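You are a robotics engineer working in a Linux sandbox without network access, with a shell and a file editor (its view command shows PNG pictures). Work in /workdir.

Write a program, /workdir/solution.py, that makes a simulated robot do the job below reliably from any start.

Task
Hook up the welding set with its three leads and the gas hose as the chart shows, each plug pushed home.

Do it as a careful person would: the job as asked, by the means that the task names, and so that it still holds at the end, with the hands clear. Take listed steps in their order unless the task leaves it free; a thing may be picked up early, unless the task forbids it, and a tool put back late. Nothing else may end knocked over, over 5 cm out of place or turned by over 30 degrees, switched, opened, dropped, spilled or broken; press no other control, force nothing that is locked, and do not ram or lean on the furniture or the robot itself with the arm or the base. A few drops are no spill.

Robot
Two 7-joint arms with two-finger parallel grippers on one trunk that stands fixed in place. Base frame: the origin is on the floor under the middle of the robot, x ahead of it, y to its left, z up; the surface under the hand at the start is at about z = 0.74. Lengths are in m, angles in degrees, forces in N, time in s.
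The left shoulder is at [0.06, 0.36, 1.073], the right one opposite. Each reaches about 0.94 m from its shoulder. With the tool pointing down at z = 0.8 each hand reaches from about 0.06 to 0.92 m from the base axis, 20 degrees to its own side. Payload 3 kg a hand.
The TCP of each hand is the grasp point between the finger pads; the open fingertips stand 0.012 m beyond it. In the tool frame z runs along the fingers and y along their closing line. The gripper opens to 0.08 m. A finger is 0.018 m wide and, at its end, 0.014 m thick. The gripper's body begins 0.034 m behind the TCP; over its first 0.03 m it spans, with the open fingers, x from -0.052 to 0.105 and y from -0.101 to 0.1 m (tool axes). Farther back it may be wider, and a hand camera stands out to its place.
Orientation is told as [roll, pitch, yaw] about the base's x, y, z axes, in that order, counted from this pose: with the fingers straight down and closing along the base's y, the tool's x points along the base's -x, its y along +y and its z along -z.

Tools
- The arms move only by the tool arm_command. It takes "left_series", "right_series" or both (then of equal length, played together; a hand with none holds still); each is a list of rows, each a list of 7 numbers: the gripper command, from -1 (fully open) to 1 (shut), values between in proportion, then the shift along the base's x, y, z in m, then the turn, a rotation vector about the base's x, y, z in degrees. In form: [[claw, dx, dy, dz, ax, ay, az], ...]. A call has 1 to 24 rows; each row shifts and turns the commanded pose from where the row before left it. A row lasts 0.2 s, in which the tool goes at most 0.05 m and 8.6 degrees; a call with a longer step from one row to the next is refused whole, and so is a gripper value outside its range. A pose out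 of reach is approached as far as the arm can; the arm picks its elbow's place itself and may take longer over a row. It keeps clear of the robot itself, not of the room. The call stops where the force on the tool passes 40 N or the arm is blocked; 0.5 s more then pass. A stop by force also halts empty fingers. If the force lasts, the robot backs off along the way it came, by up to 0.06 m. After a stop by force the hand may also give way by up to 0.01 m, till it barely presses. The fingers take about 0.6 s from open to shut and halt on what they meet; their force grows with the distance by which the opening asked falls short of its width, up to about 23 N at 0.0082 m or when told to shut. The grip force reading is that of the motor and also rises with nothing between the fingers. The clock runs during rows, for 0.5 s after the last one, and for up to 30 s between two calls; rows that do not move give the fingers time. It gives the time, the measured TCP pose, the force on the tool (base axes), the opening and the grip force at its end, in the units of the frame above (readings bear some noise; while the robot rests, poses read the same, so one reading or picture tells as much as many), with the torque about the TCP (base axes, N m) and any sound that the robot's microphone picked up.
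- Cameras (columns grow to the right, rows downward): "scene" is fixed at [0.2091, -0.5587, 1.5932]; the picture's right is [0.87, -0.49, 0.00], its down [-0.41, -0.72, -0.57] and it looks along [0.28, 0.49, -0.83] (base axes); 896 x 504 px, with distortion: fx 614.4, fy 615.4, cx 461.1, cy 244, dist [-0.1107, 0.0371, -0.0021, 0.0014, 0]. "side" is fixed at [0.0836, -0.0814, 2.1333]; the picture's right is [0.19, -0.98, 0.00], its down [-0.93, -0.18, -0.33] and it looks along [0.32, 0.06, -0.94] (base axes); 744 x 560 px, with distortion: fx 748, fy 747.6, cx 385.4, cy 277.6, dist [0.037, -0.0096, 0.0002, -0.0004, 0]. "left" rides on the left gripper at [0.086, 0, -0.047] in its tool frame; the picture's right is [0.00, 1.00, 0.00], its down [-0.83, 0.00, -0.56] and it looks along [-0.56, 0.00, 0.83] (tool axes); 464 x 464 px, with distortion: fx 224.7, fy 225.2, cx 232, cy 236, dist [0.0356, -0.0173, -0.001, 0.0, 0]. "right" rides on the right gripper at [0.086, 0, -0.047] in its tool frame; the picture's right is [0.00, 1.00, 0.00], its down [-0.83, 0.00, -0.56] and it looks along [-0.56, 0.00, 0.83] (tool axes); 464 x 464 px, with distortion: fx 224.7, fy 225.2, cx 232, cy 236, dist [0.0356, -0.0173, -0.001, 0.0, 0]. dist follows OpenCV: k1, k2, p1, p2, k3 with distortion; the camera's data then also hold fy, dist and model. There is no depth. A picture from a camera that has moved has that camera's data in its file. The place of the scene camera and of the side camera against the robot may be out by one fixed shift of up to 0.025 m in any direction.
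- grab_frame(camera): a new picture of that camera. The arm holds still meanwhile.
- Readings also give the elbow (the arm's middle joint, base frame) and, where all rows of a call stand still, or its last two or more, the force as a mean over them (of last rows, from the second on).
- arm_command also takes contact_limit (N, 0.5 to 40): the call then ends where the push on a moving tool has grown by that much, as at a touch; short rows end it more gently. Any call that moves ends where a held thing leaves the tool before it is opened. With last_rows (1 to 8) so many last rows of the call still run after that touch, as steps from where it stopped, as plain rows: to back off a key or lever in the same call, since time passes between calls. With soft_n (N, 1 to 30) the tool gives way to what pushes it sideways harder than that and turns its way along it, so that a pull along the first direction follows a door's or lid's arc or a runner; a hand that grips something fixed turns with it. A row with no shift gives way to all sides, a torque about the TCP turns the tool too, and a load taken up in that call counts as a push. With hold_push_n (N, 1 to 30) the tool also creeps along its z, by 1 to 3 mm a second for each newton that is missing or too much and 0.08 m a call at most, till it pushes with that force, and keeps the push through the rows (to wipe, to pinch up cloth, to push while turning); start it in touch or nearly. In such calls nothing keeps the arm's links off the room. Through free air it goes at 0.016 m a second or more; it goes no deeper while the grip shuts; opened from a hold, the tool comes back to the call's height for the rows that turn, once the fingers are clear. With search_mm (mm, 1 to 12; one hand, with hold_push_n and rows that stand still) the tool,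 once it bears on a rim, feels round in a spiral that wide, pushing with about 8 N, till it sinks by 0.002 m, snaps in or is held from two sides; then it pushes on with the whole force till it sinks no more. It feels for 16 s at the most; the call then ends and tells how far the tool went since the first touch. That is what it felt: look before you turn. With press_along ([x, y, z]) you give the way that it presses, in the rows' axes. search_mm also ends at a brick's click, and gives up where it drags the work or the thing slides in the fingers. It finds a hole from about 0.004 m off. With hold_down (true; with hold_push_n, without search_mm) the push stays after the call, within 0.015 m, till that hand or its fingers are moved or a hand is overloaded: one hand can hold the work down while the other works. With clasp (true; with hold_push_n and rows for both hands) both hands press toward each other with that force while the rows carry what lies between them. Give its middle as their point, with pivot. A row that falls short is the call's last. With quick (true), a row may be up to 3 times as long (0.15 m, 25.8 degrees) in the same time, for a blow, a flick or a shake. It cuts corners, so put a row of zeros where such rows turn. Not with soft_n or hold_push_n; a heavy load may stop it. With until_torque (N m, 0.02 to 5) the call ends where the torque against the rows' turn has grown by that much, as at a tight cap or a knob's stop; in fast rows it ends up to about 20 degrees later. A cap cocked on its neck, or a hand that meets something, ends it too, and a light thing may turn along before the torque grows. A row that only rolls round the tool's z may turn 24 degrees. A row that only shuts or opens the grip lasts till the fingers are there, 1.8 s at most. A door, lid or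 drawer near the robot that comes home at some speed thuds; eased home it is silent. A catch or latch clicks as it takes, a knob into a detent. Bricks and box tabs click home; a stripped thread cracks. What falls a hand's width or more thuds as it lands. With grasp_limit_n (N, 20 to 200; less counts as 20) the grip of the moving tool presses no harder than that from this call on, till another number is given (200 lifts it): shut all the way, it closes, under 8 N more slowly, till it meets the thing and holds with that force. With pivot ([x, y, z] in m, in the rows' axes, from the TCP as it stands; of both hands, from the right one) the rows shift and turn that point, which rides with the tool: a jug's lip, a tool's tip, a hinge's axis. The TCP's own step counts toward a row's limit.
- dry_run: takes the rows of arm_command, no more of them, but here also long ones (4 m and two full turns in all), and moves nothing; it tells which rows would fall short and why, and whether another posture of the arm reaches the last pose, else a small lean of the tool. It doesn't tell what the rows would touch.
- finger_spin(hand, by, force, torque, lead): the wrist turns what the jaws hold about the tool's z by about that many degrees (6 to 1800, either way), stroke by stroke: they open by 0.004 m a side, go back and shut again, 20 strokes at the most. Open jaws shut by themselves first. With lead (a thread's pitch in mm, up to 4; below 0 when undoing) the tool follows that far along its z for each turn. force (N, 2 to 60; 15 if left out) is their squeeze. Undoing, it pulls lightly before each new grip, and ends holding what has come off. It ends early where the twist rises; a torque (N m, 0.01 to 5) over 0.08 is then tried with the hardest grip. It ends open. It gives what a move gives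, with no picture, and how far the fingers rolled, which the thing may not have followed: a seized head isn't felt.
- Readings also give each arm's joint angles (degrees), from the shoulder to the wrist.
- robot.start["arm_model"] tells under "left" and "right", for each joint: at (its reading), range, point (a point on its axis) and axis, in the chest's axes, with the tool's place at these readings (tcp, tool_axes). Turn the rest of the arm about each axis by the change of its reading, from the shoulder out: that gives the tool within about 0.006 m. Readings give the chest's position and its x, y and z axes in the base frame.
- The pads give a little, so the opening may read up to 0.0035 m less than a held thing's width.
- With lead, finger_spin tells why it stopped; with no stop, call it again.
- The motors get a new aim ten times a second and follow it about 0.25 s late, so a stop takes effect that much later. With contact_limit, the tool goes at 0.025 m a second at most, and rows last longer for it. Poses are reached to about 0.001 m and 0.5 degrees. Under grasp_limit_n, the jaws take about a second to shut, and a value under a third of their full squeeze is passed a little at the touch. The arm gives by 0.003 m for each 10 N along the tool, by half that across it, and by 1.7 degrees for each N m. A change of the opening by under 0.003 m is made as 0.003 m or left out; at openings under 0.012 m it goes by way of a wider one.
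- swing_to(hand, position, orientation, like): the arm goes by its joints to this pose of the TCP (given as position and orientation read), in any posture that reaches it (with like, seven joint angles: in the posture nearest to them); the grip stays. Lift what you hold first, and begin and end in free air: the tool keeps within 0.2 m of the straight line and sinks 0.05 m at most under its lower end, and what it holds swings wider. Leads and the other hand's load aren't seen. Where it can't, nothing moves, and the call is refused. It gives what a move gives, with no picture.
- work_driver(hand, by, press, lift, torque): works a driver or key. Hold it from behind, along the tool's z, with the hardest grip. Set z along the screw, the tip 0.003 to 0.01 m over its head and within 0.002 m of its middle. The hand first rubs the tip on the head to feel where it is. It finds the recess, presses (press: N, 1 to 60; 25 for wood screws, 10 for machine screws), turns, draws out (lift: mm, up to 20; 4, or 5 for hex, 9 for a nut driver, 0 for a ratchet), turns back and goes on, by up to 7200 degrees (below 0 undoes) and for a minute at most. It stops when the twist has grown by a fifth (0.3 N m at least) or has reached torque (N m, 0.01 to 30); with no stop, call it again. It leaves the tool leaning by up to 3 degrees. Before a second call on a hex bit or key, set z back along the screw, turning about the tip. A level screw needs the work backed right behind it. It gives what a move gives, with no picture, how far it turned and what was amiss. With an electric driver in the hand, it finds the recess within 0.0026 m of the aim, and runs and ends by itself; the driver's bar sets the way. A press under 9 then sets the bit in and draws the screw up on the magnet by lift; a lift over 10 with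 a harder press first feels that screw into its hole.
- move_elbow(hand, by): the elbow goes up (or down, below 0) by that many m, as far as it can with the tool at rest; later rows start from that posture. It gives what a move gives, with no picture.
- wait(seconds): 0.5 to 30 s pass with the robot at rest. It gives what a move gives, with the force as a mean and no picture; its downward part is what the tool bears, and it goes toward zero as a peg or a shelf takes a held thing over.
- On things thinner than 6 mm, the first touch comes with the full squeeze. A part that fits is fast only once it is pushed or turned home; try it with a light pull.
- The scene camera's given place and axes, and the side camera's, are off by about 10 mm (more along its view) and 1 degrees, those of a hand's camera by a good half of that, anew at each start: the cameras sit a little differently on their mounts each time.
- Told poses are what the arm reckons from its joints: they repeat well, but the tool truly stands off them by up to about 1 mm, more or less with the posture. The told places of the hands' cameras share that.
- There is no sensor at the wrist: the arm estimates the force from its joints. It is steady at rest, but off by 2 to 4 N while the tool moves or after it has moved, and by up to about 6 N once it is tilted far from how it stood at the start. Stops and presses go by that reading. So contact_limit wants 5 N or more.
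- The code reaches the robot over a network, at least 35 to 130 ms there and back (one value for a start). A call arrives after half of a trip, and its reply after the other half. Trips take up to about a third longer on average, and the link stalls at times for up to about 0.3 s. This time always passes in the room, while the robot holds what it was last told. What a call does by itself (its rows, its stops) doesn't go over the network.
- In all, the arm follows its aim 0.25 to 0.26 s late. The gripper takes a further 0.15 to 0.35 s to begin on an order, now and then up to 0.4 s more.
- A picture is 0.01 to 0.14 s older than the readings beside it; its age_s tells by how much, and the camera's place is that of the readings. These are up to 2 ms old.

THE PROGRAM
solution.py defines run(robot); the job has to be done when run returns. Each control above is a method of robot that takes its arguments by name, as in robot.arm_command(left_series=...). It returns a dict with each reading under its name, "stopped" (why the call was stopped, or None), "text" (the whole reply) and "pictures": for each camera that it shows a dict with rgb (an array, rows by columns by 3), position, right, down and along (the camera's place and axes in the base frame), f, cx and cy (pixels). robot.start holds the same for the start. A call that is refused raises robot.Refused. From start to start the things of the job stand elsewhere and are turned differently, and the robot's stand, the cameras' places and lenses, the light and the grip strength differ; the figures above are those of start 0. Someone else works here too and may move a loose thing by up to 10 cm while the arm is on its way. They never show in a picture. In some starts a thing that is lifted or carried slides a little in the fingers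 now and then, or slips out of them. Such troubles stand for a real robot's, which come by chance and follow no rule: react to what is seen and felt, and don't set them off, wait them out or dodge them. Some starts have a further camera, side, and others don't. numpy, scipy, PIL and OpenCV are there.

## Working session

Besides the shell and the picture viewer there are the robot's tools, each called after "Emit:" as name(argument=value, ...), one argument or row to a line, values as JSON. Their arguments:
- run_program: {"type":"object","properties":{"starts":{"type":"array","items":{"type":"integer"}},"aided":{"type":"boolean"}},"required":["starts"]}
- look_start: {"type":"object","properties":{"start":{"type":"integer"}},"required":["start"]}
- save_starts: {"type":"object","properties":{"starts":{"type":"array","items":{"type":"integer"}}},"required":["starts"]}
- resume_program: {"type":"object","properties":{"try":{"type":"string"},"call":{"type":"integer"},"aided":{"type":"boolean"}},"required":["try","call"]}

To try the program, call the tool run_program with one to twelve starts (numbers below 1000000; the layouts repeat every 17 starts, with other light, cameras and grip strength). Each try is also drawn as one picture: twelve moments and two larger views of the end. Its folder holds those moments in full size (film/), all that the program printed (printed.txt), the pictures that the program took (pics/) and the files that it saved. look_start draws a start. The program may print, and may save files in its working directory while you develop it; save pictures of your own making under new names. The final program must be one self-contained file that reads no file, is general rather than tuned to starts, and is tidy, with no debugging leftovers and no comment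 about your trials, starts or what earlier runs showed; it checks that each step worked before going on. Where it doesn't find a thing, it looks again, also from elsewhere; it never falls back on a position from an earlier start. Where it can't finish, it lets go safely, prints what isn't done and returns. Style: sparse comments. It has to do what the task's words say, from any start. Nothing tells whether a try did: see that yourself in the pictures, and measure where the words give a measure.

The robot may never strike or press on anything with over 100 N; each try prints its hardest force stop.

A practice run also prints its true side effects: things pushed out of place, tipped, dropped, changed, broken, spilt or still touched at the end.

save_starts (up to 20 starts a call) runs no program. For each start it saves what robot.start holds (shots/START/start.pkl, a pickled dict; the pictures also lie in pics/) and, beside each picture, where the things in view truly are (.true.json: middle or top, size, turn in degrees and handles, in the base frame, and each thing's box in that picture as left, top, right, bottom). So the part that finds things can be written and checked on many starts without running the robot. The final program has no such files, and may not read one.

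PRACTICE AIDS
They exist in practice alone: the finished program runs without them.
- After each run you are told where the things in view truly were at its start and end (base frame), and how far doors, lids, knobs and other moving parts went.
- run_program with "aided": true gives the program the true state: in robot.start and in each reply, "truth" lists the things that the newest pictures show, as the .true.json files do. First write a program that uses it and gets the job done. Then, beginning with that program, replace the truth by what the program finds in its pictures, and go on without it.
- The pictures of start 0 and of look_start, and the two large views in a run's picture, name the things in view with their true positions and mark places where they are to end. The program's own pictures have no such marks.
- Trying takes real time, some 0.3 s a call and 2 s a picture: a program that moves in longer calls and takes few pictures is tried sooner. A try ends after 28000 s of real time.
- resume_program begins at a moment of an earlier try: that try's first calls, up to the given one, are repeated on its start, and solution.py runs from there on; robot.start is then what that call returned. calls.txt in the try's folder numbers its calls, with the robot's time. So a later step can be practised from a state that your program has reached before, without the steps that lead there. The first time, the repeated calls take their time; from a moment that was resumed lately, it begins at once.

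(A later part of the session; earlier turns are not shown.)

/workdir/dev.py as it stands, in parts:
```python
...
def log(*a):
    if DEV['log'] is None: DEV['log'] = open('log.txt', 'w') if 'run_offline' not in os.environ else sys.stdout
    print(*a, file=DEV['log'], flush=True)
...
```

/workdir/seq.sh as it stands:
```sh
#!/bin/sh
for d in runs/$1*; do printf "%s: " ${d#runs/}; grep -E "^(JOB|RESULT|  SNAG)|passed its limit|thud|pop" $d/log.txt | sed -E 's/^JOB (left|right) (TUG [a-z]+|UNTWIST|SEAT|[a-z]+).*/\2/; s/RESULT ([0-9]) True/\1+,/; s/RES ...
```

```bash
cd /workdir && ./seq.sh 040; python3 st3.py 037 040; python3 st4.py 037 040 | sed 's/np.float64//g; s/[()]//g' | grep -vE ", (0|7), '" | head -8
```

```text
040_start105: UNTWIST 4-, red 5+, red 2+, blue 7+, blue 6+, black 0+, black 1+, TUG yellow 3-, TUG yellow 3-, TUG yellow 4-, yellow 4+, yellow 3+, 
040_start152: UNTWIST 4-, red 5+, red 2+, black 0+, black 1-, black 1+, blue 7+, blue 6+, yellow 3+, TUG yellow 4-, yellow 4+, 
040_start68: red 5+, red 2+, black 1-, black 0+, blue 6+, blue 7+, black 1-, yellow 3+, black 1+, TUG yellow 4-, yellow 4+, 
040_start72: red 5+, black 0-, black 1+, black 0+, blue 6+, blue 7+, TUG yellow 2-, red STOP41 N 2-, SEAT 2+, yellow 3-, yellow 3+, yellow 4+, 
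040_start74: red 5+, red 2+, blue 6+, blue 7+, black 1+, black 0+, yellow 4+, yellow 3+, 
040_start75: red 5+, red 2+, blue 6+, blue 7+, black 0+, black 1+, yellow 4+, yellow 3+, 
040_start77: red 5+, blue 7+, blue 6+, black 0+, red 2+, black 1-, black 1-, SEAT 1+, TUG yellow 3-, yellow 3+, TUG yellow 4-, yellow 4+, 
040_start79: red 5+, red 2+, black 1+, black 0-, black 0-, yellow 3+, blue 6+, blue 7+, black 0+, TUG yellow 4-, yellow 4-, TUG yellow 4-, yellow 4+, 
040_start81: red 5+, red 2+, black 0+, black 1-, blue 6+, blue 7+, black 1+, yellow 3+, TUG yellow 4-, yellow 4+, 
040_start87: blue 7+, blue 6-, blue 6+, red 5-, red 5+, red 2-, black 0+, black 1+, red 2-, red 2-, TUG red 2-, red 2-, TUG red 2-, TUG red 2-, red 2-, SEAT 2+, yellow 4-, SEAT 4+, yellow 3+, 
('behind', 'black', False) 1
('behind', 'black', True) 10
('behind', 'blue', True) 6
('behind', 'red', False) 2
('behind', 'red', True) 12
('behind', 'yellow', False) 1
('behind', 'yellow', True) 14
('seat', True) 4
('snap in search', 'black') 2
('snap in search', 'blue') 2
('snap in search', 'yellow') 3
black 11
    found [-6.4 -5.3 -4.4 -4.  -2.1 -1. ]
    aim at snap [3.3 3.8 4.9 6.  7.4 7.9]
    x after [-1.7 -1.3 -0.2  0.5  1.6  1.7]
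    F before [10.6 13.  16.3 18.  18.8 19. ]
red 10
    found [-6.3 -5.  -4.4 -4.  -3.2 -2.8]
    aim at snap [3.  3.8 5.2 5.9 6.4 6.4]
    x after [-0.8 -0.6 -0.3  0.1  0.7  0.9]
    F before [10.2 15.5 16.5 17.6 18.  18.2]
yellow 6
    found [-4.9 -4.5 -4.  -3.7 -2.7 -2.4]
    aim at snap [ 2.9  4.2  5.6  9.  11.  11.3]
    x after [-1.1 -0.3 -0.   0.4  1.   1.1]
    F before [10.5 13.9 16.1 18.4 18.6 18.7]
blue 16
    found [-7.  -6.6 -5.2 -4.2 -3.1 -2.2]
    aim at snap [ 1.8  3.4  4.4  6.   8.4 10.3]
    x after [-2.4 -1.5 -1.1  0.4  1.6  2. ]
    F before [10.3 10.9 15.  17.6 19.7 19.8]
Counter({31: 38, 37: 4, 34: 1})
-0.3, 8.1, -0.3, 1, '040_start72', ''
0.6, 8.7, 0.6, 1, '040_start68', ''
0.9, 9.8, 0.9, 1, '040_start74', ''
1.0, 8.2, 1.0, 1, '040_start79', ''
1.1, 11.7, 1.1, 1, '040_start75', ''
1.4, 8.7, 1.4, 3, '037_start118', ''
1.5, 9.0, 1.5, 3, '037_start88', ''
1.8, 4.6, 1.8, 3, '040_start72', ''
```

```bash
cd /workdir; cat > why.py <<'EOF'
import re,glob,sys
for f in sum([sorted(glob.glob('runs/%s*/log.txt'%r)) for r in sys.argv[1:]],[]):
    for n,job in enumerate(open(f).read().split('\nJOB ')[1:]):
        job=job.split('\nSCAN')[0]; head=job.split('\n')[0]
        if 'TUG' in head or 'UNTW' in head or 'True' in job.split('RESULT')[1][:10]: continue
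        h=re.sub(r'\[.*?\]','',head); h=re.sub(r' q\S+?->','->',h)
        fd=re.search(r'found \w+ \w+ (\[.*?\])',job); cl=re.search(r'close (\S+)',job)
        went=re.search(r'first touch: (\[.*?\])',job)
        st=[re.sub(r'.*hand\): ','',l)[:38] for l in job.split('\n') if 'stopped' in l]
        o=re.findall(r' o (\S+) (\S+)',job); grip=[a for a,b in o if float(b)>15][:1]
        print(f.split('/')[1][4:],n,h.replace('cost ','c').replace('tilt ','t').replace('twist ','tw').replace('rise ','r'),'| cl',cl and cl.group(1),'grip',grip,'found',fd and fd.group(1),'B' if 'from behind' in job else '',st)
EOF
python3 why.py 037 040
```

```text
start118 7 right yellow  y5 p0.0->3 c0.89 t28 b34 tw0 w 0.027 r0.003 | cl 0.44 grip [] found None  ['the force on the tool changed by as mu']
start152 4 left black  y-7 p0.0->1 c-0.42 t28 b37 tw0 w 0.040 r0.003 | cl 0.69 grip ['0.0202'] found [-12.9   3.2  -3.8]  []
start68 2 left black  y-29 p0.0->1 c-0.16 t28 b31 tw0 w 0.040 r0.003 | cl 0.75 grip ['0.0195'] found None  ['the held thing left the tool; the comm']
start68 6 right black  y11 p0.0->1 c0.08 t28 b31 tw0 w 0.040 r0.003 | cl 0.58 grip ['0.0195'] found None  ['the held thing left the tool; the comm']
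start72 1 left black  y-22 p0.0->0 c-0.08 t28 b31 tw0 w 0.040 r0.003 | cl 0.64 grip [] found None  []
start72 7 left red  y38 p0.0->2 c0.14 t28 b31 tw0 w 0.028 r0.003 | cl 0.67 grip ['0.0209'] found [-4.4 -1.9 -3.8] B ['it sank and bears again, or is held fr', 'the force on the tool passed its limit']
start72 9 right yellow  y-27 p0.0->3 c0.58 t28 b31 tw0 w 0.039 r0.003 | cl 0.71 grip [] found None  []
start77 5 left black  y1 p0.0->1 c-0.32 t28 b37 tw0 w 0.040 r0.003 | cl 0.59 grip ['0.0203'] found [-12.3  -3.4  -5.7]  []
start77 6 right black  y-3 p0.0->1 c0.03 t28 b37 tw0 w 0.040 r0.003 | cl 0.57 grip ['0.0205'] found [-3.1  2.8 -1.8] B ['it sank and bears again, or is held fr', 'the held thing left the tool; the comm']
start79 3 left black  y34 p0.0->0 c-0.46 t28 b31 tw0 w 0.040 r0.003 | cl 0.59 grip ['0.0203'] found [-12.8   5.7   1.6]  []
start79 4 left black  y31 p0.0->0 c0.14 t23 b31 tw0 w 0.040 r0.003 | cl 0.67 grip ['0.0203'] found [-12.5   2.4   4.9]  []
start79 10 right yellow  y-20 p0.0->4 c1.41 t28 b31 tw0 w 0.027 r0.003 | cl 0.62 grip ['0.0185'] found [-10.   -1.1   0.9]  ['it sank and bears again, or is held fr']
start81 3 left black  y-26 p0.0->1 c-0.42 t28 b37 tw0 w 0.040 r0.003 | cl 0.76 grip [] found None  []
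start87 1 right blue  y16 p0.0->6 c-0.60 t28 b31 tw0 w 0.037 r0.003 | cl 0.64 grip [] found None  []
start87 3 right red  y-3 p0.0->5 c0.10 t28 b31 tw0 w 0.040 r0.003 | cl 0.68 grip ['0.0195'] found [-12.3   6.6  -3.1]  ['the force on the tool changed by as mu']
start87 5 left red  y33 p0.0->2 c-0.60 t28 b31 tw0 w 0.040 r0.003 | cl 0.70 grip ['0.0206'] found [-10.5   4.5   1.2]  []
start87 8 right red  y32 p0.0->2 c-0.20 t28 b31 tw0 w 0.040 r0.003 | cl 0.69 grip ['0.0208'] found [-9.9  3.  -5.1]  []
start87 9 left red  y30 p0.0->2 c0.45 t23 b37 tw0 w 0.040 r0.003 | cl 0.50 grip ['0.0203'] found [-11.8   4.4  -0.3]  []
start87 11 right red  y37 p0.0->2 c0.86 t23 b37 tw0 w 0.040 r0.003 | cl 0.77 grip ['0.0202'] found [-10.8   0.1  -6.1]  []
start87 14 left red  y38 p0.0->2 c1.48 t18 b37 tw0 w 0.040 r0.003 | cl 0.82 grip ['0.0198'] found [-4.2  0.  -1.9] B ['it sank and bears again, or is held fr', 'the force on the tool changed by as mu']
start87 16 right yellow  y-33 p0.0->4 c0.47 t28 b31 tw0 w 0.039 r0.034 | cl 0.66 grip ['0.0186'] found [-3.9 -0.1  2.6] B ['it sank and bears again, or is held fr', 'the held thing left the tool; the comm']
```

```bash
cd /workdir && python3 why.py 027 028 029 030 031 036 | grep -E "found \[ ?-(9|1[0-9])" | cut -c1-135; ./lg.sh 040_start72 2 170 | head -8;  ./lg.sh 040_start81 4 170 | head -8; ./lg.sh 040_start87 2 170 | head -8; cat lg.sh
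```

```text
start13 3 left black  y-28 p0.0->1 c-0.60 t28 b28 tw0 w 0.040 r0.003 | cl 0.78 grip ['0.0205'] found [-17.    0.8   0.6]  []
start16 7 right yellow  y-1 p0.0->4 c1.63 t28 b37 tw0 w 0.039 r0.034 | cl 0.54 grip ['0.0188'] found [-12.1   0.7  -2. ]  ['the force o
start6 5 left black  y30 p0.0->0 c-0.09 t28 b33 tw0 w 0.040 r0.003 | cl 0.62 grip ['0.0202'] found [-12.3  -2.6  -4.4]  []
start19 4 left red  y42 p0.0->2 c-0.59 t28 b28 tw0 w 0.040 r0.003 | cl 0.73 grip ['0.021'] found [-17.   -2.5   5.3]  []
start19 8 right red  y41 p0.0->2 c-0.20 t28 b28 tw0 w 0.040 r0.003 | cl 0.65 grip ['0.0208'] found [-9.7  1.4 -5.2] B []
start19 10 left red  y16 p0.0->2 c0.42 t23 b33 tw0 w 0.040 r0.003 | cl 0.44 grip ['0.0208'] found [-10.3   1.8  -4. ]  []
start19 13 right red  y36 p0.0->2 c0.83 t23 b33 tw0 w 0.040 r0.003 | cl 0.69 grip ['0.0206'] found [-10.5   0.   -4.9]  []
start19 17 right yellow  y-34 p0.0->3 c1.92 t28 b33 tw10 w 0.045 r0.003 | cl 0.46 grip ['0.0195'] found [-12.7  -0.5  -5.5]  ['the forc
start19 18 left yellow  y-33 p0.0->3 c1.11 t28 b33 tw10 w 0.045 r0.003 | cl 0.51 grip ['0.0193'] found [-10.9   0.9  -4.8]  []
start20 10 left yellow  y36 p-20.5->4 c2.03 t28 b28 tw0 w 0.027 r0.034 | cl 0.66 grip ['0.0183'] found [-10.   -0.4   2.1]  ['it sank a
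start28 0 right red  y-17 p0.0->5 c-0.60 t28 b28 tw0 w 0.040 r0.003 | cl 0.74 grip ['0.0196'] found [-10.2  -0.5  -2.8]  ['the force on
start33 3 left black  y-7 p0.0->1 c-0.45 t28 b33 tw0 w 0.040 r0.003 | cl 0.72 grip ['0.0205'] found [-15.4   1.2  -4.1]  []
start36 4 left red  y43 p0.0->2 c-0.59 t28 b28 tw0 w 0.040 r0.003 | cl 0.78 grip ['0.0208'] found [-12.5   5.   -0.6]  []
start36 7 right red  y39 p0.0->2 c-0.20 t28 b28 tw0 w 0.040 r0.003 | cl 0.65 grip ['0.0208'] found [-9.4  5.3 -2.6]  []
start46 0 left blue  y29 p0.0->6 c-0.23 t28 b28 tw0 w 0.037 r0.003 | cl 0.77 grip ['0.0159'] found [-11.1   1.4  -2.5]  ['it sank and b
start46 4 left red  y43 p0.0->2 c-0.45 t28 b28 tw0 w 0.040 r0.003 | cl 0.72 grip ['0.0198'] found [-13.4  -1.7  -4.9]  []
start70 4 left red  y40 p0.0->2 c-0.56 t28 b28 tw0 w 0.040 r0.003 | cl 0.72 grip ['0.0206'] found [-17.2  -2.2   4.9]  []
start70 7 right red  y19 p0.0->2 c-0.18 t28 b28 tw0 w 0.040 r0.003 | cl 0.70 grip ['0.021'] found [-11.3   2.9  -5. ]  []
start76 2 left red  y7 p0.0->2 c-0.11 t28 b28 tw0 w 0.040 r0.003 | cl 0.75 grip ['0.0198'] found [-14.   -0.6  -4.4]  ['it sank and bea
start76 5 right red  y42 p0.0->2 c-0.20 t28 b28 tw0 w 0.040 r0.003 | cl 0.77 grip ['0.0205'] found [-12.3  -2.6  -4. ]  []
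JOB left black [0.5097 0.2645 0.7506] y-22 p0.0 q0.94->0 cost -0.08 tilt 28 b31 twist 0 w 0.040 rise 0.003
     t179.2 l [0.453  0.2879 0.8158] [0.3, -28.1, -21.8] F [0.8, 0.5, 0.0] o 0.04 0.0  
  close 0.64
     t181.3 l [0.4655 0.2828 0.7929] [0.1, -27.4, -22.2] F [0.7, 0.1, -1.2] o 0.04 0.0  ['left hand out of reach, approached as far as the arm can: row 3 (row 3: joint 1,
     t182.7 l [0.4728 0.2803 0.7816] [-0.5, -26.9, -21.9] F [0.4, 1.0, -1.7] o 0.04 0.1  ['left hand out of reach, approached as far as the arm can: row 4 (row 4: joint 1
     t183.9 l [0.4758 0.2793 0.7763] [-0.5, -26.9, -21.9] F [0.9, 0.9, -1.5] o 0.04 0.0  ['left hand out of reach, approached as far as the arm can: row 3 (row 3: joint 1
     t185.2 l [0.476  0.2794 0.7752] [-0.5, -26.9, -21.9] F [1.1, 1.0, -1.1] o 0.04 0.0  
     t189.7 l [0.4514 0.2899 0.8586] [-0.5, -26.9, -21.9] F [-0.2, 1.7, -1.0] o 0.04 0.0  
JOB left black [0.5173 0.2554 0.7504] y-26 p0.0 q0.88->1 cost -0.42 tilt 28 b37 twist 0 w 0.040 rise 0.003
     t311.5 l [0.4563 0.285  0.8153] [0.1, -28.2, -26.2] F [-0.7, -0.6, -2.8] o 0.04 0.1  
  close 0.76
     t314.7 l [0.4744 0.2771 0.7798] [0.0, -27.7, -26.2] F [-0.7, -0.2, -0.6] o 0.04 0.0  
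     t315.9 l [0.4784 0.2753 0.7711] [-0.1, -27.1, -26.2] F [0.4, 0.5, -1.9] o 0.04 0.0  ['left hand out of reach, approached as far as the arm can: row 3 (row 3: joint 1
     t317.0 l [0.4824 0.273  0.7651] [-0.6, -27.2, -25.9] F [0.2, -0.4, 0.1] o 0.04 0.0  ['left hand out of reach, approached as far as the arm can: row 3 (row 3: joint 1
     t318.4 l [0.4824 0.273  0.7651] [-0.6, -27.2, -25.9] F [0.1, -0.5, 0.2] o 0.04 0.1  
     t322.7 l [0.458  0.2861 0.8485] [-0.6, -27.2, -25.9] F [-0.5, -0.7, -2.3] o 0.04 0.1  
JOB right blue [ 0.5327 -0.2274  0.7496] y16 p0.0 q0.81->6 cost -0.60 tilt 28 b31 twist 0 w 0.037 rise 0.003
     t147.3 r [ 0.4741 -0.2447  0.8159] [-0.2, -28.2, 16.3] F [1.7, -2.3, 1.4] o 0.037 0.2  
  close 0.64
     t149.8 r [ 0.4916 -0.2396  0.7791] [0.3, -28.0, 16.0] F [1.1, -1.0, 0.9] o 0.037 0.1  
     t150.7 r [ 0.4951 -0.2386  0.7741] [0.3, -27.6, 16.0] F [0.9, -1.9, 0.5] o 0.037 0.1  ['right hand out of reach, approached as far as the arm can: row 2 (row 2: join
     t151.9 r [ 0.4987 -0.2379  0.7688] [0.3, -27.6, 16.1] F [0.6, -2.7, 2.3] o 0.037 0.0  ['right hand out of reach, approached as far as the arm can: row 3 (row 3: join
     t153.2 r [ 0.4987 -0.2378  0.7689] [0.3, -27.6, 16.1] F [0.6, -2.6, 2.3] o 0.037 0.1  
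     t157.6 r [ 0.4719 -0.2453  0.8511] [0.3, -27.6, 16.1] F [1.9, -0.9, -1.0] o 0.037 0.1  
#!/bin/sh
# lg.sh run n  : n-th job of a run
awk -v n=$2 '/^JOB/{k++} k==n&&!d{print} k==n&&/^RESULT/{d=1}' runs/$1/log.txt | cut -c1-${3:-170}
```

```bash
cd /workdir && cat > st5.py <<'EOF'
import re,glob,sys,collections
S=collections.defaultdict(lambda:[0,0])
for f in sum([sorted(glob.glob('runs/%s*/log.txt'%r)) for r in sys.argv[1:]],[]):
    for job in open(f).read().split('\nJOB ')[1:]:
        job=job.split('\nSCAN')[0]; m=re.search(r'found (\w+) \w+ \[\s*(\S+)',job)
        if not m: continue
        g=[float(a) for a,b in re.findall(r' o (\S+) (\S+)',job[:m.start()]) if float(b)>15]
        c=m.group(1).replace('black','red'); S[c,round(g[1]*1e4/2)*2][float(m.group(2))<-8.5]+=1
for c in ('red','yellow','blue'): print(c,{k[1]:tuple(S[k]) for k in sorted(S) if k[0]==c})
EOF
python3 st5.py 027 028 029 030 031 036 037 040; ./lg.sh 040_start87 6 150 | head -12; grep -E " 4[0-4][0-9]\.[0-9] s" runs/040_start87/calls.txt | tr '\n' ';'
```

```text
red {192: (10, 0), 194: (23, 0), 196: (88, 3), 198: (29, 2), 200: (16, 0), 202: (10, 3), 204: (30, 6), 206: (7, 3), 208: (13, 4), 210: (0, 3), 212: (0, 1)}
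yellow {178: (1, 0), 180: (1, 0), 182: (3, 0), 184: (45, 2), 186: (15, 0), 188: (30, 1), 192: (6, 1), 194: (1, 0), 196: (12, 1), 198: (2, 0)}
blue {156: (31, 1), 158: (28, 1), 160: (23, 1), 162: (8, 0), 164: (12, 1), 166: (4, 0), 168: (2, 0)}
JOB left red [0.5284 0.0123 0.7511] y33 p0.0 q0.91->2 cost -0.60 tilt 28 b31 twist 0 w 0.040 rise 0.003
     t460.0 l [ 0.4774 -0.0216  0.8157] [-0.2, -27.8, 33.5] F [-2.6, 1.9, 1.5] o 0.0397 0.0  
  close 0.70
     t463.2 l [ 0.4915 -0.0119  0.7809] [0.3, -27.9, 33.3] F [-1.3, -0.6, -0.6] o 0.0397 0.1  
     t465.1 l [ 0.5026 -0.0048  0.7579] [-0.1, -28.1, 33.6] F [-2.0, -0.6, 0.0] o 0.0397 0.1  
     t466.9 l [ 0.5025 -0.0048  0.7579] [-0.1, -28.0, 33.6] F [-1.9, -0.6, -0.4] o 0.0206 34.2  
     t472.9 l [0.525  0.0694 0.7984] [0.0, -27.8, 0.0] F [-3.1, 0.0, -1.4] o 0.0206 33.5  
     t473.9 l [0.528  0.0687 0.7983] [0.2, -28.3, 0.2] F [-2.9, 0.3, -1.8] o 0.0206 33.8  
     t491.4 l [0.5348 0.074  0.7995] [-0.4, -27.9, 0.3] F [-12.0, -1.5, -6.7] o 0.0197 33.8  ['the left tool went since the first touch: [0.0018, 0.00
  found red left [-10.5   4.5   1.2]
     t496.5 l [ 0.5051 -0.005   0.8035] [-0.3, -28.7, 33.2] F [-1.6, -0.1, -1.4] o 0.0197 33.9  
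     t499.0 l [ 0.5055 -0.0052  0.7609] [-0.3, -28.5, 33.2] F [-2.7, 0.6, 1.1] o 0.0197 34.3  
211 407.5 s arm_command;212 408.4 s arm_command;213 410.6 s arm_command;214 412.5 s arm_command;215 413.7 s arm_command;216 415.3 s arm_command;217 416.6 s arm_command;218 418.0 s arm_command;219 419.3 s arm_command;220 420.7 s arm_command;221 422.1 s arm_command;222 423.4 s arm_command;223 424.6 s arm_command;224 426.3 s arm_command;225 430.7 s arm_command;226 434.3 s arm_command;227 434.3 s grab_frame;228 436.9 s arm_command;229 439.9 s arm_command;230 439.9 s grab_frame;231 440.0 s grab_frame;232 441.7 s arm_command;233 441.8 s grab_frame;234 441.9 s grab_frame;235 444.2 s arm_command;236 444.3 s grab_frame;237 444.4 s grab_frame;238 446.0 s arm_command;239 446.0 s grab_frame;240 446.1 s grab_frame;241 448.5 s arm_command;242 448.5 s grab_frame;243 448.6 s grab_frame;
```

```bash
cd /workdir && cat build.sh && wc -l src/*.py && ls
```

```text
#!/bin/sh
cd /workdir
P="src/a_base.py src/b_sockets.py src/b2_chart.py src/c_leads.py src/e_arms.py src/f_plan.py src/f2_jobs.py src/g_job.py"
cat $P src/z_dev.py > dev.py
if [ "$1" = final ]; then cat $P | grep -v '#dev$' > solution.py; else cat dev.py $1 > solution.py; fi
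python3 -m py_compile solution.py && wc -l solution.py
   94 src/a_base.py
   27 src/b2_chart.py
  109 src/b_sockets.py
  187 src/c_leads.py
   39 src/d_kin.py
  109 src/e_arms.py
  420 src/f2_jobs.py
  152 src/f_plan.py
  148 src/g_job.py
   13 src/x_1.py
   12 src/x_2.py
   22 src/x_exp.py
   36 src/x_survey.py
   50 src/z_dev.py
 1418 total
__pycache__
an.sh
build.sh
cam.py
dev.py
ds.py
ed.py
hs.py
lg.sh
lib0.py
mont.py
off.py
old
pics
runs
seq.sh
shots
sm.sh
solution.py
src
st.py
st2.py
st3.py
st4.py
st5.py
start0
t_all.py
t_ba.py
t_ba2.py
t_chart.py
t_close.py
t_col.py
t_cross.py
t_hook.py
t_lead.py
t_ortho.py
t_pin.py
t_plan.py
t_sock.py
t_sv.py
t_tug.py
t_tug2.py
t_tune.py
t_v.py
t_zoom.py
util.py
v
why.py
```

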